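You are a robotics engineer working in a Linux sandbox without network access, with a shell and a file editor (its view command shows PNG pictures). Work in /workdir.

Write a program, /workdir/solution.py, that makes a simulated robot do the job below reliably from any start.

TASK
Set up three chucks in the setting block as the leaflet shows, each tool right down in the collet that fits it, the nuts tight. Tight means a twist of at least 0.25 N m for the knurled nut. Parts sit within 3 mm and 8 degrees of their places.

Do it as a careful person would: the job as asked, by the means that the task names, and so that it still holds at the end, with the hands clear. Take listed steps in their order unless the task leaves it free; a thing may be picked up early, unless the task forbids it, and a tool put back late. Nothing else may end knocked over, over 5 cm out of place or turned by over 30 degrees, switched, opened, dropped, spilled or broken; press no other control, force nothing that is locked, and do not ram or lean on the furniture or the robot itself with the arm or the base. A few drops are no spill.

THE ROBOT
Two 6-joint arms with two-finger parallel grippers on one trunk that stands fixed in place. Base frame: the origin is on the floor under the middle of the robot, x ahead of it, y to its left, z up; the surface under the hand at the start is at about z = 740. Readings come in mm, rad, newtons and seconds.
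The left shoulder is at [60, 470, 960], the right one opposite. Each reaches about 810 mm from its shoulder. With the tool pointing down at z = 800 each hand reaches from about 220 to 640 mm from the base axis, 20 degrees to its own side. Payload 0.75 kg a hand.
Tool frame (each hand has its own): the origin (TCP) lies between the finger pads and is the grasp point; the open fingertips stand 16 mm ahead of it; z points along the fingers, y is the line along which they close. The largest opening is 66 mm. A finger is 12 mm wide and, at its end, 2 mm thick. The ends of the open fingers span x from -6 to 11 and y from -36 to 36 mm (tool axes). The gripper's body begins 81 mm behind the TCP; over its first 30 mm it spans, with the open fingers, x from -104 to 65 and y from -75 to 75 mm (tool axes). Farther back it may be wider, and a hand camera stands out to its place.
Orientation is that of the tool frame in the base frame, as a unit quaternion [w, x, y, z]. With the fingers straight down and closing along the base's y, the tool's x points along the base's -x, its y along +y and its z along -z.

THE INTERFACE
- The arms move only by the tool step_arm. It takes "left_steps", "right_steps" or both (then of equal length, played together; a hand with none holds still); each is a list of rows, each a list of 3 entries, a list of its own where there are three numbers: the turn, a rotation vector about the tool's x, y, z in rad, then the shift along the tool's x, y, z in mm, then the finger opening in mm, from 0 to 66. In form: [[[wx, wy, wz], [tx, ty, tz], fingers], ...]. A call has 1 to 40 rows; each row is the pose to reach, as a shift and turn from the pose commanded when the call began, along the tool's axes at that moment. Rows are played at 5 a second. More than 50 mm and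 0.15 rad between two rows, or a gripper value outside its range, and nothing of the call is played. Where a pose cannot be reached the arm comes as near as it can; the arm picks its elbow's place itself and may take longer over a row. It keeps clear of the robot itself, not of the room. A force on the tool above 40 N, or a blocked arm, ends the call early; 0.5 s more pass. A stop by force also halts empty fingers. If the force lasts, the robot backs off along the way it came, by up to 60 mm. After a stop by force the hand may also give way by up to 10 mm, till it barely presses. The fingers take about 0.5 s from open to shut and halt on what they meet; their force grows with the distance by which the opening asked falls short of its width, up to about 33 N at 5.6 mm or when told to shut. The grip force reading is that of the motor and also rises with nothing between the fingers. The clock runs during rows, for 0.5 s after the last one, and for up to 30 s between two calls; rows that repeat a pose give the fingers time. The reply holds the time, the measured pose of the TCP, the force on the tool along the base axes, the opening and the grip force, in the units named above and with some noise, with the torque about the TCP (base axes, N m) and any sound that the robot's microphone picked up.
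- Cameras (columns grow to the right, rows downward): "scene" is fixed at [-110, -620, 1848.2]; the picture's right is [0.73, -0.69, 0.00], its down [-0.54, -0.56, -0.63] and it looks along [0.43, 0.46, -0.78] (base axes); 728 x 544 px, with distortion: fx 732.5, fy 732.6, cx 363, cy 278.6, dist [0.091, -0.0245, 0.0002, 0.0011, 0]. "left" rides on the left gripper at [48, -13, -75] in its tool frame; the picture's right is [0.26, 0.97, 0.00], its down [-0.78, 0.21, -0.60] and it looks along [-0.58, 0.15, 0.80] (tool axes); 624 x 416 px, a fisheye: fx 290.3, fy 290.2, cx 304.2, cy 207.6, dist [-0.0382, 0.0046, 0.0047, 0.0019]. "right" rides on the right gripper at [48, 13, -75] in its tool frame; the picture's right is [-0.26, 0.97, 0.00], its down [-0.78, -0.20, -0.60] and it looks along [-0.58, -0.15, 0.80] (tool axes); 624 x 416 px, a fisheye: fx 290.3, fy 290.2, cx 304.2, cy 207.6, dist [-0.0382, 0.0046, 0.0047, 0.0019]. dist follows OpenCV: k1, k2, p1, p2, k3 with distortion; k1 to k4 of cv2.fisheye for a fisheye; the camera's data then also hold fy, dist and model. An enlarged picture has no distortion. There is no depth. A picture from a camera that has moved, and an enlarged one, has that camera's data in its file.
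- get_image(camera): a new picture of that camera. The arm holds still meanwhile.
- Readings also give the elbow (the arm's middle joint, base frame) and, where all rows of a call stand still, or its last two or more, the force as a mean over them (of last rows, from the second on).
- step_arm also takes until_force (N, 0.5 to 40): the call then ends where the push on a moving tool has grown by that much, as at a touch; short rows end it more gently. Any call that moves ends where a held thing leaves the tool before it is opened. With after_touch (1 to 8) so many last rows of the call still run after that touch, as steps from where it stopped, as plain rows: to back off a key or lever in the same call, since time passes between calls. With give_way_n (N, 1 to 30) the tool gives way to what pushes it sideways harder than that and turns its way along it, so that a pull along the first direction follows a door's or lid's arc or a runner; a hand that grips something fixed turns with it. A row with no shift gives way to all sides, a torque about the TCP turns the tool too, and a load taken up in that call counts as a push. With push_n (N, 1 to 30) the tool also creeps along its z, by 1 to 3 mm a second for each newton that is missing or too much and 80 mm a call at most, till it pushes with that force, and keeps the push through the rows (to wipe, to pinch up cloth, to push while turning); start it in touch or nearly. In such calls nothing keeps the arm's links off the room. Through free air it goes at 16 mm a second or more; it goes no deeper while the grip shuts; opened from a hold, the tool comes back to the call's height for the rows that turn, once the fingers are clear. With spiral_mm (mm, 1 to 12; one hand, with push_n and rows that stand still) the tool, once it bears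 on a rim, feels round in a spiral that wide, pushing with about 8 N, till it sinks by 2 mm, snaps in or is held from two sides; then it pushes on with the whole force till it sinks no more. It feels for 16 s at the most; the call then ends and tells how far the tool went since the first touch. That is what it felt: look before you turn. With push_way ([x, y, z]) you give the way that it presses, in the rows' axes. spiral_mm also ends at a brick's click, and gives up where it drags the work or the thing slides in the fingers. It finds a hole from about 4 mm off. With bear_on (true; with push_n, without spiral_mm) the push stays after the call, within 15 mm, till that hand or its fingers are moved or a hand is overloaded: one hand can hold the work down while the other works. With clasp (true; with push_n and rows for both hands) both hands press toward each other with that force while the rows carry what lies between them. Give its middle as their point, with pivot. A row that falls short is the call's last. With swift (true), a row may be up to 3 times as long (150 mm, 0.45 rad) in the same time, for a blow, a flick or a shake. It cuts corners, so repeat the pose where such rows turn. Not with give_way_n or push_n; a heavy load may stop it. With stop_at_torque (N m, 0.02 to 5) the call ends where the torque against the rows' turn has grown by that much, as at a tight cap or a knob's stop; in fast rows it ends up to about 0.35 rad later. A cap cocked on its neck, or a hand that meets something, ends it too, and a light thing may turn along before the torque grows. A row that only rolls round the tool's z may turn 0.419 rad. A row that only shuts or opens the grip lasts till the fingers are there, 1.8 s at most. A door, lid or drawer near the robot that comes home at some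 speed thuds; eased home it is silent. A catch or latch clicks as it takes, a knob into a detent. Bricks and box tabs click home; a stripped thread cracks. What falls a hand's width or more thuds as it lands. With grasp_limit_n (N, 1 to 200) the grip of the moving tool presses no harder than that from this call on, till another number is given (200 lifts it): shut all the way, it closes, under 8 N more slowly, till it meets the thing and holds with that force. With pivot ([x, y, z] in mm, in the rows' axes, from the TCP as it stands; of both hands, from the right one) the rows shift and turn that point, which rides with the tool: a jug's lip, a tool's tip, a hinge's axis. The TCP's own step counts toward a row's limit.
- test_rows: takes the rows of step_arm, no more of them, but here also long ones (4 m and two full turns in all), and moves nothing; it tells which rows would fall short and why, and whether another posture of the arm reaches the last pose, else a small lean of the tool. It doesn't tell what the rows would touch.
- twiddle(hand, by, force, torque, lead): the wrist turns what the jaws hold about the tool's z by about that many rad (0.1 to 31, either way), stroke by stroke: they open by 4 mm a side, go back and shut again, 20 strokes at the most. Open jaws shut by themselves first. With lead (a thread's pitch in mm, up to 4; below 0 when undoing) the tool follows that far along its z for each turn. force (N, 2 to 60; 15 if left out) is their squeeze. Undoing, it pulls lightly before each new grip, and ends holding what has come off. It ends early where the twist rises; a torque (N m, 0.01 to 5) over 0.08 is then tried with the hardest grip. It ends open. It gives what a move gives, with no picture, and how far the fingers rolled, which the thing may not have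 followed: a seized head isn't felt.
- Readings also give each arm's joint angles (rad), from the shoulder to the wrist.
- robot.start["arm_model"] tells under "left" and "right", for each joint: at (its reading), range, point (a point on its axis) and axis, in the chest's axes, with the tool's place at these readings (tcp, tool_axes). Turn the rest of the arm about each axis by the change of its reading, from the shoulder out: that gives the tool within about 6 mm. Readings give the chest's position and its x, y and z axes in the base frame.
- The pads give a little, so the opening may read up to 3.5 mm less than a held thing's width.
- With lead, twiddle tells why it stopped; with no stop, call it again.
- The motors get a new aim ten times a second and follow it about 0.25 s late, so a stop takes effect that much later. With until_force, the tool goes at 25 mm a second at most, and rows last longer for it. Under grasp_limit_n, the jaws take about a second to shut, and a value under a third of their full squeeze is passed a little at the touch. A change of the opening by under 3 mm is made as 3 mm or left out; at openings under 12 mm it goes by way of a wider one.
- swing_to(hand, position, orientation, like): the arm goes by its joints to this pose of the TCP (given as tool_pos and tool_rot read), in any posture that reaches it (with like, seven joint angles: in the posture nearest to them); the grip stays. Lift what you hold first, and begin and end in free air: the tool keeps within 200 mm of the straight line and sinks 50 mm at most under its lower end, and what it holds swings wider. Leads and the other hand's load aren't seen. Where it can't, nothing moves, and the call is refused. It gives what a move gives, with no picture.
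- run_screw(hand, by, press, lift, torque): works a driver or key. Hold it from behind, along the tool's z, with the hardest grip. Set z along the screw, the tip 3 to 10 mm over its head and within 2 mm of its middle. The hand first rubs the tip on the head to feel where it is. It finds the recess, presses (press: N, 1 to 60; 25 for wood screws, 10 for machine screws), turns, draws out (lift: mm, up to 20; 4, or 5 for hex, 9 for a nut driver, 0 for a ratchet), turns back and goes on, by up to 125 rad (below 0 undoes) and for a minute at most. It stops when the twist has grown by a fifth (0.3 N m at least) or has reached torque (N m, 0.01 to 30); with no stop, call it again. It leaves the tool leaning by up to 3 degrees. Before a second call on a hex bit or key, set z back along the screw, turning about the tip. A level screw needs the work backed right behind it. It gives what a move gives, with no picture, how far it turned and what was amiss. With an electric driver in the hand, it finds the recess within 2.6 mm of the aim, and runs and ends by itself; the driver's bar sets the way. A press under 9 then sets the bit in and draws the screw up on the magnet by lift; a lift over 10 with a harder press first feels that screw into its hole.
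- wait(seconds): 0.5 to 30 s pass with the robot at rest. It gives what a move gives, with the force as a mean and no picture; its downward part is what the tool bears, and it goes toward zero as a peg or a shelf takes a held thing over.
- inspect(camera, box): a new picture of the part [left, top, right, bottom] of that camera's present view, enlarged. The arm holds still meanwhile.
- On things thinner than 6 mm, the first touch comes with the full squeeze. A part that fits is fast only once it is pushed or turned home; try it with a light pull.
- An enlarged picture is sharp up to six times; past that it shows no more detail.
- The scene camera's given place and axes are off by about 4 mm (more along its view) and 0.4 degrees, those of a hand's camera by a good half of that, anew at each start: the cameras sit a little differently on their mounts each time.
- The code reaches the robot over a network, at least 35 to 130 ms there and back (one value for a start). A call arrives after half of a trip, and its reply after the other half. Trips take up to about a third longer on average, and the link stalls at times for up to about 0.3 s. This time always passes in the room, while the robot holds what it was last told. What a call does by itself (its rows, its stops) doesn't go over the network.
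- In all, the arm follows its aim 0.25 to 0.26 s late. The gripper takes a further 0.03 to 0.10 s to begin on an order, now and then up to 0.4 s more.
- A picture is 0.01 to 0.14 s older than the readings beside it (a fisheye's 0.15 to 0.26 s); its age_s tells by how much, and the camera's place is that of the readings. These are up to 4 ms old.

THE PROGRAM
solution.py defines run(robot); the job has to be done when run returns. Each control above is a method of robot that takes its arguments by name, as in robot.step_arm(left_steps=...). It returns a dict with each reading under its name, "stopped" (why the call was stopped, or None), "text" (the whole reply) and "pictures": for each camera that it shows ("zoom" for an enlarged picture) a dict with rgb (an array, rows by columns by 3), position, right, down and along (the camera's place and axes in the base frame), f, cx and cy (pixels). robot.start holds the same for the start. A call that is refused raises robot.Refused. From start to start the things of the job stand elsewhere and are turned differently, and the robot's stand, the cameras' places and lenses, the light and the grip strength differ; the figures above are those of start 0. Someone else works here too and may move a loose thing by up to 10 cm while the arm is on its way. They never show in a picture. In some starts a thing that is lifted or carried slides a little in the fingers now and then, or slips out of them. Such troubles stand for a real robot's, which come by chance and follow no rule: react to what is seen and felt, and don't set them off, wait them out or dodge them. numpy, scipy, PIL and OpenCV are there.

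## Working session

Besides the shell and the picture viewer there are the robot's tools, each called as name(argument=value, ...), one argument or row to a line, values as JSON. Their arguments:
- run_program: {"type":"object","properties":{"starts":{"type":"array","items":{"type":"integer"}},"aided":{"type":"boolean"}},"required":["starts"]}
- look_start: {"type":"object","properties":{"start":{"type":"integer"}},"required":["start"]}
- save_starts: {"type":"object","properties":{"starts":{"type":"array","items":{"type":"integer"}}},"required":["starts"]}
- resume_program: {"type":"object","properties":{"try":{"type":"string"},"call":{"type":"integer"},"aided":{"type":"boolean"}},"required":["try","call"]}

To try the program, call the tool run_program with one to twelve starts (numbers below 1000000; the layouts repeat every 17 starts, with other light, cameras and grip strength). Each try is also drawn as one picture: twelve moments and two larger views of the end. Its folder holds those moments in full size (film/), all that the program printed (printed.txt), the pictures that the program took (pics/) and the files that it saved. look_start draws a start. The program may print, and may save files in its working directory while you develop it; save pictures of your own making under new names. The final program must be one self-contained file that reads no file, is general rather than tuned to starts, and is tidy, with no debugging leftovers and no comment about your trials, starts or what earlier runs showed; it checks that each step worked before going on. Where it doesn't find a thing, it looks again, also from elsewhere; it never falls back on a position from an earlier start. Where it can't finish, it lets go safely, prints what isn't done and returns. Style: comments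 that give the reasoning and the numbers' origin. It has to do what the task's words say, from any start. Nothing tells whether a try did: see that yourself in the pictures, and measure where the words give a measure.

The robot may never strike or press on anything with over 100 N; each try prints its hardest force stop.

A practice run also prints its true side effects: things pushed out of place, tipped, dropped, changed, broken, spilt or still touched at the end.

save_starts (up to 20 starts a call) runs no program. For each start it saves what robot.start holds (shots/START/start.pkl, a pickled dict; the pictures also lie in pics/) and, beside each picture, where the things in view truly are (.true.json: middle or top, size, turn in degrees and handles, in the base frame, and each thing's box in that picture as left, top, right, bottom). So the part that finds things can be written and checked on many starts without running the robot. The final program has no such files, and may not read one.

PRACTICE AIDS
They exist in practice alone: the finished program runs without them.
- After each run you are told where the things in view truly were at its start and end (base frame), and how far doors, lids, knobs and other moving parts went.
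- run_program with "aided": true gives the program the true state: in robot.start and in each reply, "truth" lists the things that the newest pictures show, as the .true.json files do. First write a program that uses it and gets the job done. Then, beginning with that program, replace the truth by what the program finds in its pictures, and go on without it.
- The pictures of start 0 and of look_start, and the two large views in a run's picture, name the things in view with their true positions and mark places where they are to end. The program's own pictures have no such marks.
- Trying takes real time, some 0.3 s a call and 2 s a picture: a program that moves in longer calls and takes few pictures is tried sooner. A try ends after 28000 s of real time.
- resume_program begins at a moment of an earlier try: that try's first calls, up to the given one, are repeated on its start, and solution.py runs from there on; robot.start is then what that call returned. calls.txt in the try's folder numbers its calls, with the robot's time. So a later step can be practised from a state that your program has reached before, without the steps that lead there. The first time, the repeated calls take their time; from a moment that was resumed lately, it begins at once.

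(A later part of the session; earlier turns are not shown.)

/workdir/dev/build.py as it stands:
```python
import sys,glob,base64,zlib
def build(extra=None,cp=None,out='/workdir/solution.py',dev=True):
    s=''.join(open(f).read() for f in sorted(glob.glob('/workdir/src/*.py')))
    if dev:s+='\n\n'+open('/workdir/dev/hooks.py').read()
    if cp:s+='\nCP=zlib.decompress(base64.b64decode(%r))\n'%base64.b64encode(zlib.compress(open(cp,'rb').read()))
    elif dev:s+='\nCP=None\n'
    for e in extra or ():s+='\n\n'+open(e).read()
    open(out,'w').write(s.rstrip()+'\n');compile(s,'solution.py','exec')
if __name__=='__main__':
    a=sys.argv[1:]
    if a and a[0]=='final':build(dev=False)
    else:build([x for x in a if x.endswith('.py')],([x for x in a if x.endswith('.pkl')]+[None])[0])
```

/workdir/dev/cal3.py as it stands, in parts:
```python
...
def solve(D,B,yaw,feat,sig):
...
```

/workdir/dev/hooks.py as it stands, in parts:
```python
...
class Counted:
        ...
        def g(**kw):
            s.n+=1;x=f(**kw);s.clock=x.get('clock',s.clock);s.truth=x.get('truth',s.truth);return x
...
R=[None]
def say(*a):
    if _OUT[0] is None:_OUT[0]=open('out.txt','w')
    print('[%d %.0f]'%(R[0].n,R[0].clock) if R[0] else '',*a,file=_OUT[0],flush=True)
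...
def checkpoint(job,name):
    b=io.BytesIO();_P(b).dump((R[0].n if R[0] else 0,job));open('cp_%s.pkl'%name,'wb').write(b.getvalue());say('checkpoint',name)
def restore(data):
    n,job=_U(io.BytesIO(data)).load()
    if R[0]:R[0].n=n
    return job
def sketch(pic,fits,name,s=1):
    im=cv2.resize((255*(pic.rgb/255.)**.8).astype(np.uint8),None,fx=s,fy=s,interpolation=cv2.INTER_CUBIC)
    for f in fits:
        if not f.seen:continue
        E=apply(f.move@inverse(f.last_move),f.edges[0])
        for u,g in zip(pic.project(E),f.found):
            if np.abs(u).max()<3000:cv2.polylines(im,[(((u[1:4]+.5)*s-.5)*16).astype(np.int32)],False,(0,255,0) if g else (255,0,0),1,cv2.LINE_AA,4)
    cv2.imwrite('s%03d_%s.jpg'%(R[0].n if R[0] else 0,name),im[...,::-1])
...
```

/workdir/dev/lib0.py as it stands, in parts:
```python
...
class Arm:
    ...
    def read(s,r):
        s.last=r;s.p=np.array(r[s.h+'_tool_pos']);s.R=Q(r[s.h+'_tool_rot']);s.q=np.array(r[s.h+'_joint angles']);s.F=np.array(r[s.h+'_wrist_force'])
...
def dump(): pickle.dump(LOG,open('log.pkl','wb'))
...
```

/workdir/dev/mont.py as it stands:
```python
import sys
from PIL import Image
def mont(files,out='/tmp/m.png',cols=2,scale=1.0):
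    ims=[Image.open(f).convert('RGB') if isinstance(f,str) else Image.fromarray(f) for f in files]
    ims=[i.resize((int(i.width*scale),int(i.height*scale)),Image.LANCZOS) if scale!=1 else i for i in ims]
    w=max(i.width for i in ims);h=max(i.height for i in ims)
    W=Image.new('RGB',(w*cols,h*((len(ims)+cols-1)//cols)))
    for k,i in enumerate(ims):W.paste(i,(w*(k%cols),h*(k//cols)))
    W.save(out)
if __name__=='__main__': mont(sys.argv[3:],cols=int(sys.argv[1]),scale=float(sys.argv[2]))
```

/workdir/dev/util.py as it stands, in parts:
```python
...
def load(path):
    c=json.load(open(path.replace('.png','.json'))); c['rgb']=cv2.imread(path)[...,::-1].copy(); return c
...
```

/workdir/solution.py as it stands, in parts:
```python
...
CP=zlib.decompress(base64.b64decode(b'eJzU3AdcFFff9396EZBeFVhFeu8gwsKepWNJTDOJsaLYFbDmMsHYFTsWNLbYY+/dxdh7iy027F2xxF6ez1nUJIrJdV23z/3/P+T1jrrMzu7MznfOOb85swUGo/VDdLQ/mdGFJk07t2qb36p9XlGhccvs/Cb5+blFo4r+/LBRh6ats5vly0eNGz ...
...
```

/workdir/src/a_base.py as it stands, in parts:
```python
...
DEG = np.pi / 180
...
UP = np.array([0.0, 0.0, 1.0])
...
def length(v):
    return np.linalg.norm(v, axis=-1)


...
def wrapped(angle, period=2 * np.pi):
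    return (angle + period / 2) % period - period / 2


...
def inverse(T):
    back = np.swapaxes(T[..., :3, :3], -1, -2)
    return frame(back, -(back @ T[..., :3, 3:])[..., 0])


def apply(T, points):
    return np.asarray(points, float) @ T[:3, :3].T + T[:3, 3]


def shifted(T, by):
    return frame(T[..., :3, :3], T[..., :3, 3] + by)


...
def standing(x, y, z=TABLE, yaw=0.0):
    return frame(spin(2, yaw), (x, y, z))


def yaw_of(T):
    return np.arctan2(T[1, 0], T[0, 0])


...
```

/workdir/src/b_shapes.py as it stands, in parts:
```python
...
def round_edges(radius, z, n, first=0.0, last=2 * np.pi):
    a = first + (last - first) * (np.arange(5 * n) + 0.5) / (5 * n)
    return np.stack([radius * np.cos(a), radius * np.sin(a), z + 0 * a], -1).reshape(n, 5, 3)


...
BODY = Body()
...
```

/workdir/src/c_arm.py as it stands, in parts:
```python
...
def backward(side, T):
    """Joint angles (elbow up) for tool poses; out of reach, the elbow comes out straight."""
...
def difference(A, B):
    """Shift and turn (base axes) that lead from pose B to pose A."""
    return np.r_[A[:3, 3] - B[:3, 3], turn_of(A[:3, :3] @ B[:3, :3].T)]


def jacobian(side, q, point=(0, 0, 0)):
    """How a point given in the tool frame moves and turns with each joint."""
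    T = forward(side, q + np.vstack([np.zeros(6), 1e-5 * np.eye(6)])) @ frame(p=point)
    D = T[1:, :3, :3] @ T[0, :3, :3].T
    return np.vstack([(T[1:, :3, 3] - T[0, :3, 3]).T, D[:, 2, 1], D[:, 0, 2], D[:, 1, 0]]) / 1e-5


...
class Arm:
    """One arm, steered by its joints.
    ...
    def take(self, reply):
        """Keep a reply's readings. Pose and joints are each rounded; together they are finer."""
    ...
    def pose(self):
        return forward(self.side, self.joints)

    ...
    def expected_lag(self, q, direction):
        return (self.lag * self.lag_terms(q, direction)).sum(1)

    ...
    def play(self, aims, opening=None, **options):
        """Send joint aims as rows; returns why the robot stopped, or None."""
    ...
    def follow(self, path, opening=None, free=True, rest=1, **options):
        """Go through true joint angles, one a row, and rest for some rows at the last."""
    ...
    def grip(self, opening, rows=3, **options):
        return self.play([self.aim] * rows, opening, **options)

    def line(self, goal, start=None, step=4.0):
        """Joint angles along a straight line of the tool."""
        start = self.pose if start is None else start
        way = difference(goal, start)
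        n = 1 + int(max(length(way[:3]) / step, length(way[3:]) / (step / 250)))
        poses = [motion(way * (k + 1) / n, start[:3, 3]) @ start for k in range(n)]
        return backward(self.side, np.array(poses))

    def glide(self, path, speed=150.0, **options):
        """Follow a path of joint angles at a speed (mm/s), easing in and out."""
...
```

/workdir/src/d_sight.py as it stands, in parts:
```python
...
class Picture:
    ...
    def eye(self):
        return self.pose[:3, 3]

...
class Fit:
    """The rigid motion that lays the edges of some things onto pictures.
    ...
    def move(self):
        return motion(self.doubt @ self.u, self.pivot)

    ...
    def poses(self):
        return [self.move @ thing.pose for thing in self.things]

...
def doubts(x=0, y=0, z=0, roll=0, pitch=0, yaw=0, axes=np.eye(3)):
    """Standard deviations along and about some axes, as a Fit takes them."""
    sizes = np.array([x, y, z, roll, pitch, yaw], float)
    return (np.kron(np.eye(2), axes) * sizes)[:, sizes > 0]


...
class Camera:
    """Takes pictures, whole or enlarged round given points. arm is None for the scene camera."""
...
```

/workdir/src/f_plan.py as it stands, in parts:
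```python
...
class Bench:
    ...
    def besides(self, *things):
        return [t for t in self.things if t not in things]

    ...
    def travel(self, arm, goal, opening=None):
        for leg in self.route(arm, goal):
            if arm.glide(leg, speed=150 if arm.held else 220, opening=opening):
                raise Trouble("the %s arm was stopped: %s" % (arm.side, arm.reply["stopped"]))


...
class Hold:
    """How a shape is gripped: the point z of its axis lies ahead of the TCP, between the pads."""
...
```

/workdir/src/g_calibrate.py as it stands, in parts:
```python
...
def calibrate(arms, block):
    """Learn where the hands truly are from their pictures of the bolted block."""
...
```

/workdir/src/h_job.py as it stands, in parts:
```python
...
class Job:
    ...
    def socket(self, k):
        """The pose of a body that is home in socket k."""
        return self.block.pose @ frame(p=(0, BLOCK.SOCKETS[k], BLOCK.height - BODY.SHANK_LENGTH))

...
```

resume_program(
  try="014_start19",
  call=55,
)

```text
start 19: the program ran to its end; ended at 170 s after 18 calls; force stops 0; side effects: none; picture: runs/015_start19/film.png
truly, at the start (base frame, mm): chuck body middle [602.0, 44.0, 773.0], turned 144.0 degrees; small collet middle [458.0, 105.0, 760.0], turned 34.0 degrees; edge finder middle [543.0, -200.0, 790.0], turned -70.0 degrees; chuck body middle [597.0, 272.0, 773.0], turned -84.0 degrees; medium collet middle [330.0, 215.0, 760.0], turned 8.0 degrees; reamer middle [492.0, -220.0, 794.0], turned -70.0 degrees; chuck body middle [481.0, 266.0, 773.0], turned 107.0 degrees; large collet middle [436.0, 5.0, 760.0], turned -156.0 degrees; test bar middle [595.0, -181.0, 788.0], turned -70.0 degrees; knurled nut middle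 [325.0, 24.0, 752.0], turned -61.0 degrees; knurled nut middle [385.0, -61.0, 752.0], turned -94.0 degrees; knurled nut middle [373.0, -149.0, 752.0], turned 47.0 degrees; locking pin middle [400.0, 366.0, 764.0], turned -90.0 degrees; pin rest middle [400.0, 355.0, 752.0], turned -90.0 degrees; chuck block middle [525.0, 182.0, 755.0], turned -90.0 degrees; tool block middle [543.0, -200.0, 757.0], turned -70.0 degrees
truly, at the end (base frame, mm): chuck body middle [602.0, 44.0, 773.0], turned 144.0 degrees; small collet middle [458.0, 105.0, 760.0], turned 34.0 degrees; edge finder middle [543.0, -200.0, 790.0], turned -70.0 degrees; chuck body middle [597.0, 272.0, 773.0], turned -84.0 degrees; medium collet middle [330.0, 215.0, 760.0], turned 8.0 degrees; reamer middle [492.0, -220.0, 794.0], turned -70.0 degrees; chuck body middle [481.0, 266.0, 773.0], turned 107.0 degrees; large collet middle [436.0, 5.0, 760.0], turned -156.0 degrees; test bar middle [595.0, -181.0, 788.0], turned -70.0 degrees; knurled nut middle [325.0, 24.0, 752.0], turned -61.0 degrees; knurled nut middle [385.0, -61.0, 752.0], turned -94.0 degrees; knurled nut middle [373.0, -149.0, 752.0], turned 47.0 degrees; locking pin middle [400.0, 366.0, 764.0], turned -90.0 degrees; pin rest middle [400.0, 355.0, 752.0], turned -90.0 degrees
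```

```bash
cd /workdir && cat runs/015_start19/out.txt | grep -v checkp; head -3 runs/015_start19/calls.txt; tail -2 runs/015_start19/calls.txt; python3 dev/mont.py 3 0.85 runs/015_start19/s*pre.jpg runs/015_start19/s*at.jpg
```

```text
[55 0] [601.5   39.04 740.  ] left 45.0 335.0 1.0778743389391068 [ 0 62] 0.10548522499999996
[57 130] moved [ 0.7   1.97 -1.53] 97 114
[57 130] yaw 54.8 best 0.07 other 0.04 99 110
[58 133] miss [-0.14  3.24 -1.56 10.51  4.33  3.61]
[59 133] moved [ 0.52 -0.07 -0.17] 76 85
[59 133] yaw 102.8 best 0.06 other 0.06 70 84
[61 141] [597.81 266.11 740.  ] left 25.0 10.0 0.19802424480649702 [  0 506] 0.36682670500000003
[63 147] moved [ 1.92  3.4  -1.12] 91 119
[63 147] yaw 2.7 best 0.18 other 0.12 94 120
[64 149] miss [ 0.68 -0.89  1.5  -0.82 -2.48 -0.68]
[65 149] moved [ 0.36  0.09 -0.71] 113 130
[65 149] yaw 5.2 best 0.17 other 0.14 122 130
[67 155] [481.54 260.16 740.  ] left 25.0 225.0 0.19802424480649217 [  0 741] 0.5406167099999997
[69 161] moved [ 2.18  4.05 -0.96] 90 115
[69 161] yaw 155.9 best 0.09 other 0.08 86 113
[70 163] miss [-0.67 -0.6  -0.84  2.7  -1.53 -5.6 ]
[71 163] moved [-0.06 -0.3  -0.42] 107 123
[71 163] yaw 15.3 best 0.19 other 0.15 119 128
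1 1.8 s swing_to
2 3.4 s swing_to
3 3.5 s get_image
72 165.1 s step_arm
73 170.4 s step_arm
```

View /tmp/m.png

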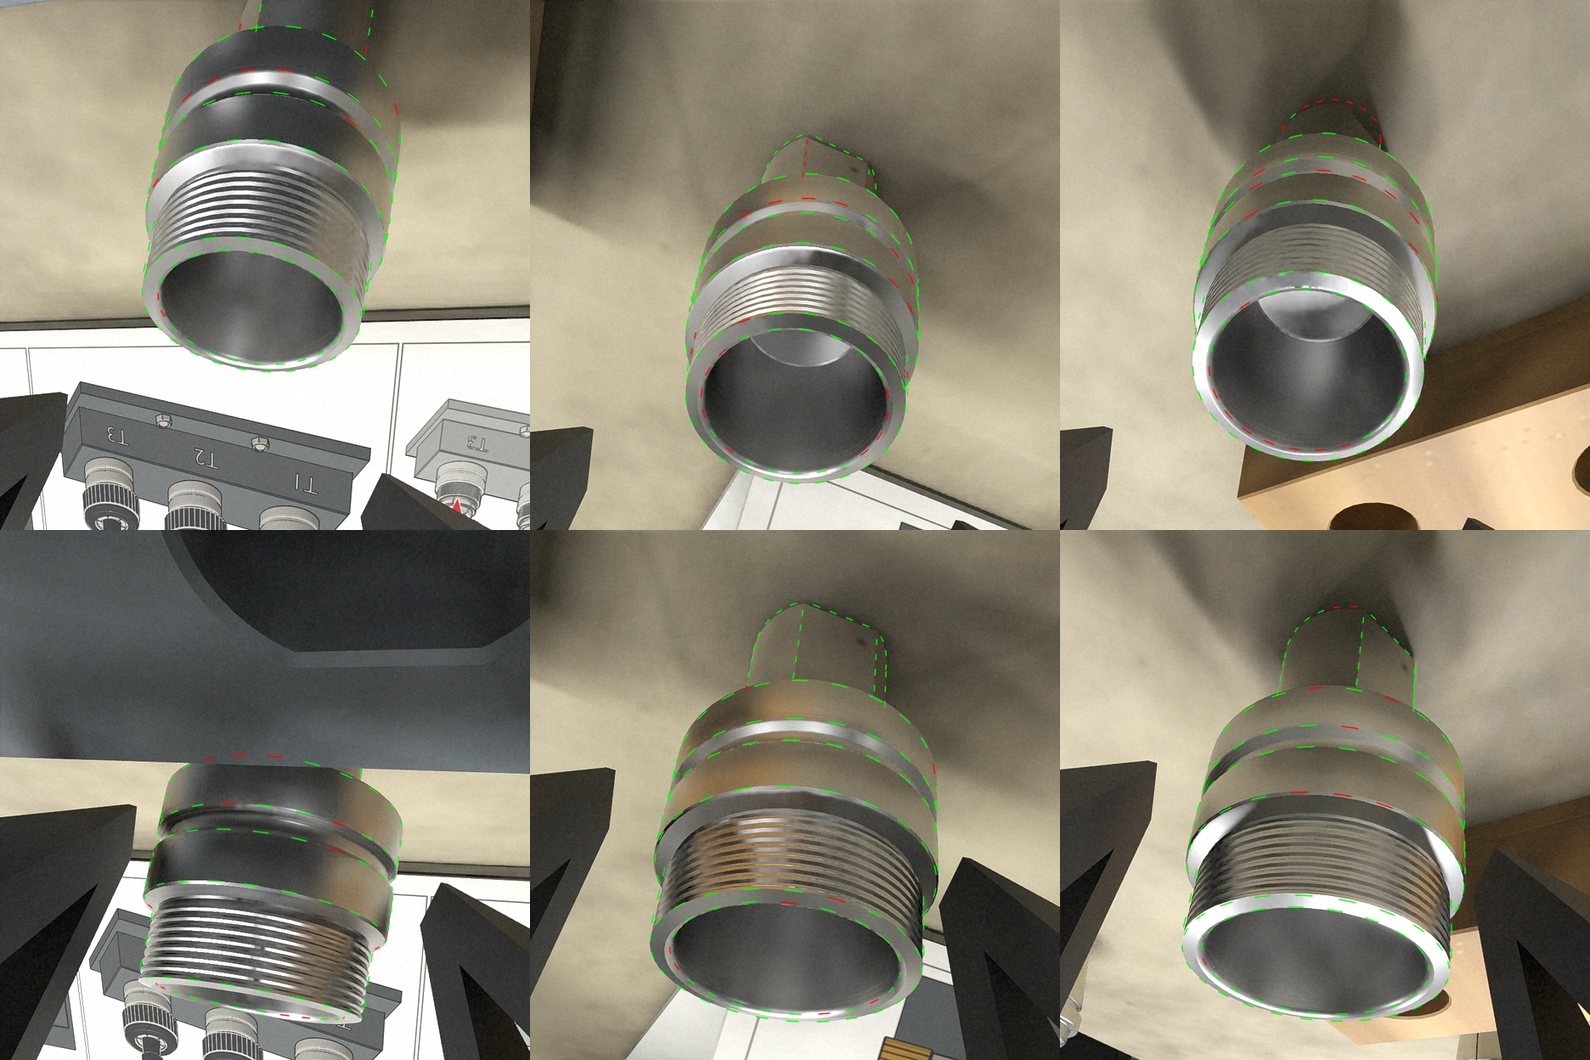

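```bash
cd /workdir && cat > dev/xlib.py <<'E'
def d6(A,B):return difference(A,B)*[1,1,1,1/DEG,1/DEG,1/DEG]
def inhand(job,arm,pic,part,sz=(1,.3,1,.003,.02,.003),yaw=.02,reaches=(1,.5,.4)):
    part.pose=arm.pose@part.in_hand
    D=np.hstack([doubts(*sz,axes=arm.pose[:3,:3]),doubts(yaw=yaw,axes=part.pose[:3,:3])])
    f=Fit([pic],[part],D,reaches,job.bench.besides(part),pivot=arm.pose[:3,3]);new=inverse(arm.pose)@f.poses[0]
    say(' inhand',d6(new,part.in_hand),f.good,f.seen);part.in_hand=new;part.pose=f.poses[0];return f
def target(job,pic,things,reaches=(2,1,.5,.4),pivot=None):
    f=Fit([pic],things,doubts(2,2,2,.003,.003,.005),reaches,job.bench.besides(*things),pivot=pivot)
    say(' target',(f.doubt@f.u)*[1,1,1,1/DEG,1/DEG,1/DEG],f.good,f.seen,np.sqrt(np.diag(f.covariance))[:3]*2);return f
def tool_for(part,pose):return pose@inverse(part.in_hand)
E
cat > dev/x4.py <<'E'
def run(robot):
    R[0]=robot=Counted(robot)
    job=restore(CP);B=job.bench;arm=job.arms[1]
    part=min([t for t in B.things if t.shape is BODY],key=lambda t:length(t.middle-arm.pose[:3,3]))
    arm.grip(0);say('gap',arm.gap,arm.reply['left_finger_force'],arm.force)
    part.in_hand=inverse(arm.pose)@part.pose;arm.held=part
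    pic=arm.eye.take(apply(part.pose,BODY.points),3);f=inhand(job,arm,pic,part,(1,2,1,.01,.01,.01),.05,(2,1,.5,.4));sketch(pic,[f],'held')
    arm.glide(arm.line(shifted(arm.pose,45*UP)),speed=100);say(arm.force)
    pic=arm.eye.take(apply(arm.pose@part.in_hand,BODY.points),3);f=inhand(job,arm,pic,part);sketch(pic,[f],'up')
    goal=min([job.socket(0)@standing(0,0,0,a) for a in(0,np.pi)],key=lambda T:abs(wrapped(yaw_of(T)-yaw_of(part.pose))))
    B.travel(arm,backward(arm.side,tool_for(part,shifted(goal,50*UP))))
    for up in(42,36):
        arm.glide(arm.line(tool_for(part,shifted(goal,up*UP))),speed=40);say('miss',d6(arm.pose@part.in_hand,shifted(goal,up*UP)))
        pic=arm.eye.take(np.vstack([apply(arm.pose@part.in_hand,BODY.points),apply(goal,round_edges(20,32,4)[:,0])]),3)
        f=inhand(job,arm,pic,part);g=target(job,pic,[job.block],pivot=goal[:3,3]);sketch(pic,[f,g],'hover');mouth=shifted(g.move@goal,32*UP)
    job.mouth=mouth;checkpoint(job,'hover')
    for off in[(0,0),(0,0),(1,0),(-1,0),(0,1),(0,-1),(2,0),(-2,0),(0,2),(0,-2)]:
        m=shifted(mouth,np.r_[off,0]);o=[]
        arm.glide(arm.line(tool_for(part,shifted(m,9*UP))),speed=40)
        at=arm.pose
        for z in(1.5,-6,-16):
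            to=tool_for(part,shifted(m,z*UP));st=arm.glide(arm.line(to,at),speed=25,free=z>0);at=to
            o.append(d6(arm.pose@part.in_hand,mouth))
        say(off,o[0],o[1][:3],o[2][:3],arm.force,st)
    arm.glide(arm.line(tool_for(part,shifted(m,9*UP))),speed=40)
    pic=arm.eye.take(apply(arm.pose@part.in_hand,BODY.points),3);f=inhand(job,arm,pic,part)
E
python3 dev/build.py dev/xlib.py dev/x4.py runs/015_start19/cp_at65.pkl
```

```text
(no output)
```

resume_program(
  try="015_start19",
  call=65,
)

```text
start 19: the program ran to its end; ended at 222 s after 52 calls; force stops 0; side effects: chuck is still touched; picture: runs/016_start19/film.png
truly, at the start (base frame, mm): chuck body middle [602.0, 44.0, 773.0], turned 144.0 degrees; small collet middle [458.0, 105.0, 760.0], turned 34.0 degrees; edge finder middle [543.0, -200.0, 790.0], turned -70.0 degrees; chuck body middle [597.0, 272.0, 773.0], turned -84.0 degrees; medium collet middle [330.0, 215.0, 760.0], turned 8.0 degrees; reamer middle [492.0, -220.0, 794.0], turned -70.0 degrees; chuck body middle [481.0, 266.0, 773.0], turned 107.0 degrees; large collet middle [436.0, 5.0, 760.0], turned -156.0 degrees; test bar middle [595.0, -181.0, 788.0], turned -70.0 degrees; knurled nut middle [325.0, 24.0, 752.0], turned -61.0 degrees; knurled nut middle [385.0, -61.0, 752.0], turned -94.0 degrees; knurled nut middle [373.0, -149.0, 752.0], turned 47.0 degrees; locking pin middle [400.0, 366.0, 764.0], turned -90.0 degrees; pin rest middle [400.0, 355.0, 752.0], turned -90.0 degrees; chuck block middle [525.0, 182.0, 755.0], turned -90.0 degrees; tool block middle [543.0, -200.0, 757.0], turned -70.0 degrees
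truly, at the end (base frame, mm): chuck body middle [602.0, 44.0, 773.0], turned 144.0 degrees; small collet middle [458.0, 105.0, 760.0], turned 34.0 degrees; edge finder middle [543.0, -200.0, 790.0], turned -70.0 degrees; chuck body middle [536.0, 63.0, 824.0], turned -96.0 degrees; medium collet middle [330.0, 215.0, 760.0], turned 8.0 degrees; reamer middle [492.0, -220.0, 794.0], turned -70.0 degrees; chuck body middle [481.0, 266.0, 773.0], turned 107.0 degrees; large collet middle [436.0, 5.0, 760.0], turned -156.0 degrees; test bar middle [595.0, -181.0, 788.0], turned -70.0 degrees; knurled nut middle [325.0, 24.0, 752.0], turned -61.0 degrees; knurled nut middle [385.0, -61.0, 752.0], turned -94.0 degrees; knurled nut middle [373.0, -149.0, 752.0], turned 47.0 degrees; chuck block middle [525.0, 182.0, 755.0], turned -90.0 degrees; leaflet middle [799.0, -24.0, 873.0], turned -85.0 degrees; tool block middle [543.0, -200.0, 757.0], turned -70.0 degrees; locking pin middle [400.0, 366.0, 764.0], turned -90.0 degrees
```

```bash
cd /workdir && cat runs/016_start19/out.txt; python3 dev/mont.py 4 0.7 runs/016_start19/s*.jpg
```

```text
[66 151] gap 41.6 26.9 [-0.3 -0.5  7. ]
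[67 151]  inhand [-0.32  0.05  0.32  0.   -0.08 -0.03] 106 125
[68 153] [ 0.6 -0.3 -5.5]
[69 153]  inhand [-0.02  0.01  0.03 -0.02 -0.02 -0.08] 109 125
[72 159] miss [ 0.39 -2.12  4.04 -0.38 -0.3   0.14]
[73 159]  inhand [-0.   -0.03  0.06  0.01  0.03 -0.  ] 101 125
[73 159]  target [ 0.47  0.6  -0.65 -0.01 -0.    0.05] 30 36 [0.22 0.14 0.31]
[74 160] miss [-1.72  1.2  -0.76  0.32  0.09  0.01]
[75 160]  inhand [ 0.01 -0.03 -0.    0.01  0.01  0.  ] 105 125
[75 160]  target [ 0.    0.32  0.14  0.02  0.02 -0.05] 25 25 [0.33 0.22 0.49]
[75 160] checkpoint hover
[79 166] (0, 0) [ 0.95 -1.14  4.22 -0.11 -0.22 -0.06] [ 1.3  -0.35 -2.59] [  1.72  -0.   -12.21] [-0.3  1.  -1.9] None
[83 172] (0, 0) [ 2.64 -1.49  6.79 -0.49 -0.68 -0.1 ] [ 1.03 -0.51 -2.01] [  1.2   -0.05 -12.9 ] [ 0.9 -0.5 -2.4] None
[87 179] (1, 0) [ 1.69 -2.11  4.7  -0.42 -0.18  0.17] [ 1.88 -0.62 -2.06] [ 4.91  0.83 -8.51] [-0.6  0.1  2.5] None
[91 185] (-1, 0) [-0.28 -0.67  3.21 -0.02 -0.16 -0.03] [ 1.32 -0.94 -1.47] [ 5.26 -1.31 -1.67] [-1.   1.1  7.8] None
[95 191] (0, 1) [0.09 2.73 1.57 0.2  0.04 0.03] [ 2.09  0.81 -1.3 ] [ 5.12 -0.17 -4.04] [-0.3 -0.2  3.7] None
[99 197] (0, -1) [-0.57 -0.55  1.1   0.11 -0.06 -0.08] [ 1.32 -1.67 -1.17] [ 6.31 -0.9  -2.62] [-3.   5.4  5.8] None
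[103 203] (2, 0) [ 2.54 -1.22  3.01 -0.27 -0.29 -0.08] [ 3.3  -0.76 -2.12] [ 7.04 -0.82 -3.2 ] [1.7 0.6 5.2] None
[107 209] (-2, 0) [-3.09 -1.45  3.38 -0.31 -0.09  0.14] [ 0.29 -0.25 -1.36] [ 4.29 -1.41 -2.5 ] [-1.9  1.5  4.2] None
[111 215] (0, 2) [ 0.8   2.22  3.57 -0.21  0.   -0.04] [ 2.76  2.49 -2.26] [ 5.77 -1.06 -3.  ] [-0.8 -0.2  4.6] None
[115 220] (0, -2) [-0.13 -1.75  2.2   0.3   0.04 -0.14] [ 1.84 -2.6  -1.3 ] [ 7.93 -1.01 -4.11] [0.4 2.3 5.1] None
[117 222]  inhand [ 0.1  -0.08  0.02 -0.    0.05 -0.01] 53 123
```

```bash
cd /workdir && python3 dev/mont.py 3 0.8 runs/016_start19/s*hover.jpg runs/016_start19/pics/117_zoom.png 2>&1 | tail -1; ls runs/016_start19/pics | tail -4
```

```text
FileNotFoundError: [Errno 2] No such file or directory: 'runs/016_start19/pics/117_zoom.png'
096_zoom.json
096_zoom.png
144_zoom.json
144_zoom.png
```

```bash
cd /workdir && python3 dev/mont.py 3 0.8 runs/016_start19/s*hover.jpg runs/016_start19/pics/144_zoom.png; ls -la /tmp/m.png
```

```text
-rw-r--r-- 1 agent agent 1099091 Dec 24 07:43 /tmp/m.png
```

View /tmp/m.png

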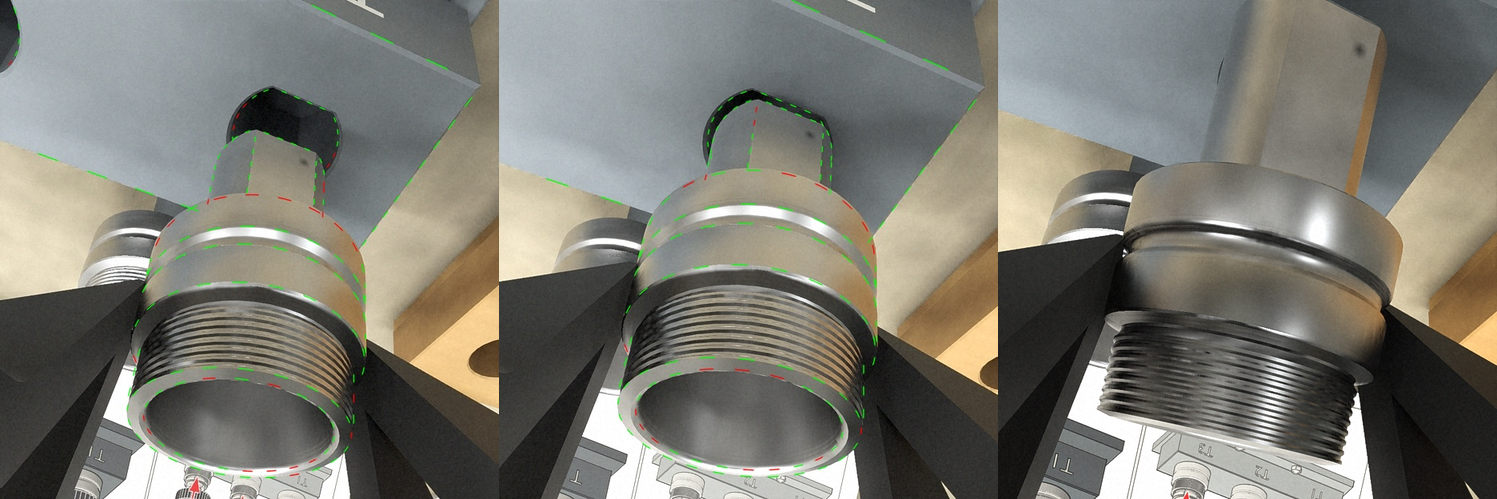

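```bash
cd /workdir && cat >> dev/hooks.py <<'E'
LOG=[];PICS=[]
_play=Arm.play
def _play2(s,aims,opening=None,**o):
    r0=s.read.copy();x=_play(s,aims,opening,**o)
    LOG.append(dict(n=R[0].n,t=R[0].clock,side=s.side,aim=s.aim.copy(),read=s.read.copy(),r0=r0,dir=s.direction.copy(),F=s.force,T=s.torque,gap=s.gap,w=s.held.shape.weight if s.held else 0,stop=x,err=s.error.copy(),rows=len(aims),lag=s.expected_lag(s.read,s.direction),tag=TAG[0]))
    return x
TAG=['']
Arm.play=_play2
_dev=Camera.develop
def _dev2(s,data):
    p=_dev(s,data)
    if R[0]:
        J=JOB[0];th=[(t.shape.name,t.pose if t.in_hand is None else [a for a in J.arms if a.held is t][0].pose@t.in_hand,t.in_hand is not None) for t in J.bench.things] if J and hasattr(J,'bench') else []
        PICS.append(dict(n=R[0].n,cam=s.name,pose=p.pose.copy(),tool=s.arm.pose if s.arm else None,gap=s.arm.gap if s.arm else 0,things=th,key=(round(data['cx'],1),round(data['cy'],1),int(data['rgb'][::16,::16].sum())),tag=TAG[0]))
    return p
Camera.develop=_dev2
JOB=[None]
def run(robot):
    R[0]=robot=Counted(robot)
    JOB[0]=job=restore(CP) if CP else Job(robot)
    try:main(job)
    except Exception:say(traceback.format_exc())
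    finally:pickle.dump(dict(log=LOG,pics=PICS),open('log.pkl','wb'));say('real',time.time()-_T0)
E
cat > dev/x5.py <<'E'
def main(job):
    B=job.bench;arm=job.arms[1];part=arm.held;rng=np.random.default_rng(0)
    for k in range(14):
        m=shifted(job.mouth,np.r_[rng.uniform(-3,3,2),8]);TAG[0]='up'
        arm.glide(arm.line(tool_for(part,shifted(m,10*UP))),speed=40);TAG[0]='down'
        arm.glide(arm.line(tool_for(part,m)),speed=25);o=[d6(arm.pose@part.in_hand,m)[:3]]
        for i in range(4):
            TAG[0]='fix';arm.follow([backward(arm.side,tool_for(part,m))],rest=1);o.append(d6(arm.pose@part.in_hand,m)[:3])
        TAG[0]='wait';arm.play([arm.aim]*5);o.append(d6(arm.pose@part.in_hand,m)[:3])
        say(*[x.round(1) for x in o])
E
python3 dev/build.py dev/xlib.py dev/x5.py runs/016_start19/cp_hover.pkl
```

```text
(no output)
```

resume_program(
  try="016_start19",
  call=75,
)

```text
start 19: the program ran to its end; ended at 283 s after 98 calls; force stops 0; side effects: chuck is still touched; picture: runs/017_start19/film.png
truly, at the start (base frame, mm): chuck body middle [602.0, 44.0, 773.0], turned 144.0 degrees; small collet middle [458.0, 105.0, 760.0], turned 34.0 degrees; edge finder middle [543.0, -200.0, 790.0], turned -70.0 degrees; chuck body middle [597.0, 272.0, 773.0], turned -84.0 degrees; medium collet middle [330.0, 215.0, 760.0], turned 8.0 degrees; reamer middle [492.0, -220.0, 794.0], turned -70.0 degrees; chuck body middle [481.0, 266.0, 773.0], turned 107.0 degrees; large collet middle [436.0, 5.0, 760.0], turned -156.0 degrees; test bar middle [595.0, -181.0, 788.0], turned -70.0 degrees; knurled nut middle [325.0, 24.0, 752.0], turned -61.0 degrees; knurled nut middle [385.0, -61.0, 752.0], turned -94.0 degrees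; knurled nut middle [373.0, -149.0, 752.0], turned 47.0 degrees; locking pin middle [400.0, 366.0, 764.0], turned -90.0 degrees; pin rest middle [400.0, 355.0, 752.0], turned -90.0 degrees; chuck block middle [525.0, 182.0, 755.0], turned -90.0 degrees; tool block middle [543.0, -200.0, 757.0], turned -70.0 degrees
truly, at the end (base frame, mm): chuck body middle [602.0, 44.0, 773.0], turned 144.0 degrees; small collet middle [458.0, 105.0, 760.0], turned 34.0 degrees; edge finder middle [543.0, -200.0, 790.0], turned -70.0 degrees; chuck body middle [543.0, 68.0, 823.0], turned -91.0 degrees; medium collet middle [330.0, 215.0, 760.0], turned 8.0 degrees; reamer middle [492.0, -220.0, 794.0], turned -70.0 degrees; chuck body middle [481.0, 266.0, 773.0], turned 107.0 degrees; large collet middle [436.0, 5.0, 760.0], turned -156.0 degrees; test bar middle [595.0, -181.0, 788.0], turned -70.0 degrees; knurled nut middle [325.0, 24.0, 752.0], turned -61.0 degrees; knurled nut middle [385.0, -61.0, 752.0], turned -94.0 degrees; knurled nut middle [373.0, -149.0, 752.0], turned 47.0 degrees; chuck block middle [525.0, 182.0, 755.0], turned -90.0 degrees; leaflet middle [799.0, -24.0, 873.0], turned -85.0 degrees; tool block middle [543.0, -200.0, 757.0], turned -70.0 degrees; locking pin middle [400.0, 366.0, 764.0], turned -90.0 degrees
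```

```bash
cd /workdir && cat runs/017_start19/out.txt; cat > /tmp/t2.py <<'E'
import sys;sys.path.insert(0,'dev')
from S import *
L=pickle.load(open('runs/017_start19/log.pkl','rb'))['log']
tau=np.array([jacobian(l['side'],l['read']).T@np.r_[l['F']/1000,l['T']] for l in L]);d=np.array([l['read']-l['aim'] for l in L])
for j in range(6):
    c=np.polyfit(d[:,j],tau[:,j],1);print(j,c,np.std(tau[:,j]-np.polyval(c,d[:,j])),np.std(d[:,j])*1e3)
np.set_printoptions(precision=1)
for l in L[:21]:print(l['tag'][:3],l['dir'].astype(int),'mv',(l['read']-l['r0'])*1e3,'lag',(l['read']-l['aim'])*1e3,'err',(l['read']-l['aim']-l['lag'])*1e3)
E
python3 /tmp/t2.py
```

```text
[82 169] [ 0.4 -0.7  2.3] [ 0.3 -0.8  1.6] [ 0.2 -0.  -2.6] [0.9 0.4 0.1] [-0.4  0.2 -0.3] [-0.3  0.4 -0.5]
[89 178] [ 0.3 -0.4  1.8] [-0.4  0.8  2. ] [-0.3 -0.2  1.5] [ 0.1 -0.5  1.4] [-1.2 -1.1 -0.1] [-1.2 -0.9 -0.3]
[96 186] [ 1.5 -2.5  6. ] [ 1.7 -2.1  5.4] [ 1.  -1.6  0.9] [ 0.7 -0.3  0.6] [-1.2 -0.3  0. ] [-1.1 -0.4  0.1]
[103 195] [ 0.6 -1.   3.3] [-0.5  0.2  2.2] [-0.  -2.   1.8] [ 0.6 -1.   1.8] [0.7 0.3 0.5] [0.5 0.6 0.1]
[110 204] [ 0.2 -1.5  3.9] [-0.2  1.1  0.5] [ 0.7 -0.3  1.9] [ 1.1 -0.7  1.9] [ 1.  -0.6  1.6] [ 0.9 -0.7  1.2]
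[117 212] [-0.1 -1.5  2.1] [-1.2 -0.  -0.3] [-0.9 -0.1 -0.3] [-0.8 -0.1 -0.2] [-0.7 -0.2 -0.2] [-0.6 -0.2 -0.2]
[124 221] [ 1.4 -2.1  4.4] [ 0.9 -1.1  2.4] [1.4 0.4 0.9] [-0.8  0.2 -1. ] [ 0.8  0.4 -0.8] [ 0.9  0.4 -0.8]
[131 230] [-0.8  0.1 -2.8] [-3.3  0.2 -3.4] [-1.1 -0.  -0.7] [ 0.8 -0.7 -0.3] [ 0.9 -0.7 -0.4] [ 0.9 -0.6 -0.6]
[138 239] [ 1.5 -1.1  3.9] [ 1.3 -0.8  3.5] [ 1.4 -0.7  3.2] [ 1.3 -0.6  2.9] [ 1.2 -0.4  2.4] [ 1.1 -0.2  2. ]
[145 247] [1.5 0.1 4.2] [0.1 0.1 1.5] [ 0.2 -0.3  2.5] [-0.6 -0.3  0.7] [-1.7 -1.6 -1.2] [-1.5 -1.6 -0.8]
[152 256] [ 0.  -0.8  1.8] [-0.1 -0.7  1.5] [-0.3 -0.4  1.2] [-0.4 -0.4  1. ] [-0.6 -0.4  0.7] [-0.6 -0.6  0.2]
[159 265] [0.6 0.  2.6] [1.  0.9 2.3] [1.2 0.3 1. ] [1.  0.5 0.7] [ 0.2  1.1 -1.6] [-0.   1.3 -2.1]
[166 274] [ 0.7 -0.4  3.5] [-0.   0.1  1.8] [-1.3 -1.1  1.2] [-0.2 -0.6  1. ] [-0.  -0.9  1. ] [-0.  -1.   0.9]
[173 283] [-1.1  2.9 -2.8] [-0.   0.2 -2.6] [ 1.7 -2.4  2.4] [0.8 0.6 1.6] [ 0.2  0.3 -1.2] [ 0.4  0.3 -0.7]
[173 283] real 127.92162775993347
0 [14.77  0.05] 0.4079748772805039 3.614159578242569
1 [17.86  1.48] 0.6288929610494864 14.394720204440928
2 [52.24  0.55] 0.8056957801224925 9.122609210610143
3 [-8.83 -0.26] 0.11343930070724421 3.8298570017105185
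4 [15.69  0.23] 0.8053712852794008 5.459643498075548
5 [ 4.17 -0.01] 0.0266956828431266 6.39475116726933
up [ 1 -1 -1 -1  1  1] mv [  0.4   1.6 -37.4  -8.8  35.5  17.6] lag [-3.6 55.4 21.9 -0.4  0.5 -6.5] err [-1.   5.9  4.7  1.8 -2.  -2.6]
dow [ 1  1  1  1 -1 -1] mv [  1.6   5.3  -0.3  -1.7 -13.3  -4.5] lag [ -2.   23.1  -1.  -13.1  13.5  11.4] err [ 0.6  0.6 -9.1 -4.   6.8  2.6]
fix [ 1  1  1  1 -1 -1] mv [-0.2  1.1  0.1 -0.1 -0.6 -0.2] lag [ -2.2  24.1  -0.9 -13.2  14.6  11.1] err [ 0.4  1.7 -9.  -4.1  6.2  2.4]
fix [ 1 -1  1  1 -1 -1] mv [  0.5   0.   14.5   3.  -14.6  -4.1] lag [ -1.6  51.3  11.4 -10.2   0.    7. ] err [ 1.   1.8  5.4 -1.1 -8.3 -1.7]
fix [ 1 -1 -1  1  1  1] mv [-0.3 -5.1  1.9  4.4  0.7  0.3] lag [-2.  46.2 25.2 -5.8 -4.5 -5.7] err [ 0.7 -3.3  7.4  3.3 -7.6 -1.4]
fix [ 1  1 -1 -1  1  1] mv [ 1.  -0.2 -0.  -7.7  2.8 -0.9] lag [-1.  18.9 25.1 -5.7 -3.1 -6.7] err [ 1.6 -3.5  7.3 -4.5 -4.8 -2.3]
wai [ 1  1 -1 -1  1  1] mv [ 0.6  0.2  0.  -0.8  0.1  0.4] lag [-0.4 19.1 25.2 -6.6 -3.  -6.3] err [ 2.2 -3.3  7.4 -5.3 -4.7 -1.9]
up [-1 -1 -1  1  1  1] mv [ -7.  -12.7  -1.5  -0.4  22.1   6.2] lag [  6.9  51.6  22.1 -13.5   1.4  -0.4] err [ 1.5  2.2  4.3 -4.4 -0.2  4. ]
dow [-1  1  1  1 -1 -1] mv [ -0.9  -0.8  22.    8.6 -33.  -16.5] lag [ 6.  13.5 20.1 -9.1 -3.8  6. ] err [  0.6  -9.1  13.    0.  -11.2  -2.8]
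fix [-1  1 -1  1  1  1] mv [-2.3  4.2 -8.9  5.6 14.3  0.5] lag [ 3.6 17.7 22.  -3.5  3.6 -6.8] err [-1.7 -5.   4.2  5.6  3.2 -2.3]
fix [ 1  1 -1 -1 -1  1] mv [ 0.2  2.6 -3.7 -3.3 -0.9  3.7] lag [-4.1 18.9 19.1  1.   7.6 -3.1] err [-1.5 -2.5  0.5  2.3  2.2  1.4]
fix [ 1  1 -1 -1 -1  1] mv [-0.2  1.8 -2.8  0.6  0.2 -0.1] lag [-4.3 20.7 16.3  1.6  7.8 -3.2] err [-1.7 -0.7 -2.3  3.   2.4  1.4]
fix [ 1  1  1 -1 -1  1] mv [-0.   1.8  0.  -6.2  0.3 -0.1] lag [-4.3 22.5  5.2 -4.6  8.1 -3.2] err [-1.7  1.  -2.3 -3.3  2.8  1.3]
wai [ 1  1  1 -1 -1  1] mv [ 0.3  0.4 -0.2 -0.3  0.4  1.2] lag [-4.  22.9  5.  -4.9  8.4 -2.1] err [-1.4  1.5 -2.5 -3.6  3.1  2.4]
up [ 1 -1 -1 -1  1  1] mv [ 12.8  -5.6 -11.3  -7.5  16.6  17.7] lag [-3.6 59.6 10.6 -5.6  6.3 -5.1] err [-1.  10.4 -8.1 -4.4  5.4 -0.6]
dow [ 1 -1  1  1 -1 -1] mv [ -0.3  -0.5   4.    7.2 -17.3  -7.5] lag [ -4.2  48.3  -9.7 -10.4  16.1   9.8] err [ -1.3  -0.9 -17.2  -1.4  10.1   1.5]
fix [ 1 -1  1  1 -1 -1] mv [ 0.8  0.2  1.5 -0.1 -1.7  0.1] lag [ -3.4  48.6  -8.1 -10.6  16.4  10. ] err [ -0.5  -0.7 -15.7  -1.5   8.4   1.7]
fix [ 1 -1  1  1 -1 -1] mv [  0.2  -1.1  17.4   1.4 -17.   -0.7] lag [-3.2 47.5  9.3 -9.2  0.9  9.2] err [-0.2 -1.7  1.8 -0.1 -8.6  0.9]
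fix [ 1  1 -1  1  1 -1] mv [ 0.1 -0.   0.5  2.2  4.6 -2.5] lag [-3.  19.7 21.1 -7.  -1.   6.7] err [-0.1 -1.7  2.3  2.1 -3.9 -1.6]
fix [ 1  1 -1 -1  1  1] mv [ 0.5  0.2 -0.9 -8.6  5.7  0.3] lag [-2.5 19.9 20.2 -7.9  4.  -5.9] err [ 0.4 -1.5  1.4 -6.6  1.9 -1.3]
wai [ 1  1 -1 -1  1  1] mv [-0.   0.5 -1.3 -0.   0.5  0.1] lag [-2.5 20.4 18.9 -7.9  4.6 -5.7] err [ 0.4 -1.   0.1 -6.7  2.4 -1.1]
```

```bash
cd /workdir
cat > dev/x6.py <<'E'
def main(job):
    B=job.bench;arm=job.arms[1];part=arm.held;rng=np.random.default_rng(0)
    foot=part.in_hand[:3,3]
    for k in range(8):
        m=shifted(job.mouth,np.r_[rng.uniform(-3,3,2),8]);TAG[0]='up'
        arm.glide(arm.line(tool_for(part,shifted(m,10*UP))),speed=80);TAG[0]='down'
        arm.glide(arm.line(tool_for(part,m)),speed=80);o=[d6(arm.pose@part.in_hand,m)[:3]]
        sat=[.6,.9][k%2]*np.array([4,14,10,5,6,5])*1e-3
        for i in range(12):
            TAG[0]='fix'
            W=np.r_[1,1,.5,60,60,60];J=jacobian(arm.side,arm.joints,foot)*W[:,None];e=difference(m,arm.pose@part.in_hand)*W
            u=np.linalg.solve((J*sat).T@(J*sat)+.02*np.eye(6),(J*sat).T@e)*8
            u=np.clip(u/max(1,np.abs(u).max()/2),-1,1)
            arm.direction=np.zeros(6)
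            arm.play([arm.read-arm.expected_lag(arm.read,arm.direction)+u*sat]*2);o.append(d6(arm.pose@part.in_hand,m)[:3])
        say(k%2,*[x.round(1) for x in o[::2]],d6(arm.pose@part.in_hand,m)[3:])
E
python3 dev/build.py dev/xlib.py dev/x6.py runs/016_start19/cp_hover.pkl
```

```text
(no output)
```

resume_program(
  try="016_start19",
  call=75,
)

```text
start 19: the program ran to its end; ended at 280 s after 112 calls; force stops 0; side effects: chuck is still touched; picture: runs/018_start19/film.png
truly, at the start (base frame, mm): chuck body middle [602.0, 44.0, 773.0], turned 144.0 degrees; small collet middle [458.0, 105.0, 760.0], turned 34.0 degrees; edge finder middle [543.0, -200.0, 790.0], turned -70.0 degrees; chuck body middle [597.0, 272.0, 773.0], turned -84.0 degrees; medium collet middle [330.0, 215.0, 760.0], turned 8.0 degrees; reamer middle [492.0, -220.0, 794.0], turned -70.0 degrees; chuck body middle [481.0, 266.0, 773.0], turned 107.0 degrees; large collet middle [436.0, 5.0, 760.0], turned -156.0 degrees; test bar middle [595.0, -181.0, 788.0], turned -70.0 degrees; knurled nut middle [325.0, 24.0, 752.0], turned -61.0 degrees; knurled nut middle [385.0, -61.0, 752.0], turned -94.0 degrees; knurled nut middle [373.0, -149.0, 752.0], turned 47.0 degrees; locking pin middle [400.0, 366.0, 764.0], turned -90.0 degrees; pin rest middle [400.0, 355.0, 752.0], turned -90.0 degrees; chuck block middle [525.0, 182.0, 755.0], turned -90.0 degrees; tool block middle [543.0, -200.0, 757.0], turned -70.0 degrees
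truly, at the end (base frame, mm): chuck body middle [602.0, 44.0, 773.0], turned 144.0 degrees; small collet middle [458.0, 105.0, 760.0], turned 34.0 degrees; edge finder middle [543.0, -200.0, 790.0], turned -70.0 degrees; chuck body middle [540.0, 63.0, 821.0], turned -91.0 degrees; medium collet middle [330.0, 215.0, 760.0], turned 8.0 degrees; reamer middle [492.0, -220.0, 794.0], turned -70.0 degrees; chuck body middle [481.0, 266.0, 773.0], turned 107.0 degrees; large collet middle [436.0, 5.0, 760.0], turned -156.0 degrees; test bar middle [595.0, -181.0, 788.0], turned -70.0 degrees; knurled nut middle [325.0, 24.0, 752.0], turned -61.0 degrees; knurled nut middle [385.0, -61.0, 752.0], turned -94.0 degrees; knurled nut middle [373.0, -149.0, 752.0], turned 47.0 degrees; chuck block middle [525.0, 182.0, 755.0], turned -90.0 degrees; leaflet middle [799.0, -24.0, 873.0], turned -85.0 degrees; tool block middle [543.0, -200.0, 757.0], turned -70.0 degrees; locking pin middle [400.0, 366.0, 764.0], turned -90.0 degrees
```

```bash
cd /workdir && cat runs/018_start19/out.txt; cat > /tmp/t2.py <<'E'
import sys;sys.path.insert(0,'dev')
from S import *
L=[l for r in('017','018') for l in pickle.load(open('runs/%s_start19/log.pkl'%r,'rb'))['log'] if l['tag'] in('fix','wait')]
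im=np.full((700,1500,3),255,np.uint8)
for j in range(6):
    cx,cy=250+500*(j%3),175+350*(j//3);x=np.array([(l['aim']-l['r0'])[j] for l in L])*1e3;y=np.array([(l['read']-l['r0'])[j] for l in L])*1e3;m=round(np.median(x)/5)*5
    for g in range(-30,31,5):cv2.line(im,(cx+g*8,cy-160),(cx+g*8,cy+160),(225,225,225));cv2.putText(im,str(g+m),(cx+g*8-10,cy+172),0,.35,(0,0,0))
    for g in range(-10,11,2):cv2.line(im,(cx-240,cy+g*16),(cx+240,cy+g*16),(225,225,225) if g else (0,0,0))
    for a,b in zip(x,y):cv2.circle(im,(int(cx+(a-m)*8),int(cy-np.clip(b,-10,10)*16)),2,(200,0,0),-1)
cv2.imwrite('/tmp/m.png',im)
E
python3 /tmp/t2.py
```

```text
[89 175] 0 [ 1.2 -1.6  3.4] [ 1.1 -1.2  3.4] [-0.8  0.7 -0.3] [ 0.3 -0.2  0. ] [-0.8  0.8  0. ] [-0.1  0.5  0.7] [ 1.  -0.9  3.3] [-0.14 -0.35  0.01]
[103 190] 1 [ 1.9 -1.8  2.9] [ 1.1 -1.1  2.4] [ 1.2 -1.2  2.5] [ 1.2 -1.2  2.6] [ 1.2 -1.5  2.5] [ 1.4 -1.7  2.5] [ 1.1 -1.4  1.9] [-0.08 -0.18  0.03]
[117 205] 0 [-0.4  0.1  2.1] [-0.4  0.2  2.7] [-0.  -1.5 -0.4] [-0.7 -0.6 -0.5] [-0.5 -0.9 -0.4] [-0.4 -0.9 -0.2] [-0.4 -0.9 -0.1] [-0.25 -0.29 -0.34]
[131 220] 1 [-0.   0.6  0.4] [ 0.1 -0.3 -1.6] [-0.9  0.9 -1.4] [-0.3 -0.3 -0.7] [-0.5  0.1 -0.5] [ 0.4 -0.1 -0.1] [-0.2  0.4 -0.2] [ 0.05 -0.07 -0.05]
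[145 235] 0 [-0.6 -1.8 -0.2] [-0.4 -1.2  1.8] [ 0.2 -1.2  1.8] [ 0.4 -0.9  0.4] [-1.2  0.5 -3.6] [-0.2 -1.2 -1.7] [ 0.3 -1.3 -1.1] [-0.25 -0.25 -0.3 ]
[159 250] 1 [ 0.6 -0.7  2.1] [ 0.2 -0.3  1.5] [ 0.5 -1.1 -0.5] [ 0.5 -1.  -0.5] [ 0.1 -0.2 -0.8] [ 0.2 -0.2 -0.7] [ 0.3 -0.2 -0.6] [-0.03 -0.3  -0.21]
[173 265] 0 [ 0.7 -1.   2.3] [-1.9  1.6 -1.5] [-1.7  1.5 -1.2] [-1.4  1.5 -0.8] [-1.3  1.5 -0.8] [-1.1  1.3 -0.5] [-1.   1.1 -0.5] [0.14 0.02 0.07]
[187 280] 1 [-0.4 -0.6 -0.7] [-0.3  0.7 -2.2] [-1.4  1.1 -1.9] [-1.   0.7 -0.8] [0.  0.1 0.3] [-0.8  1.2 -1. ] [-1.   0.3 -2.4] [ 0.1   0.15 -0.24]
[187 280] real 92.78659224510193
```

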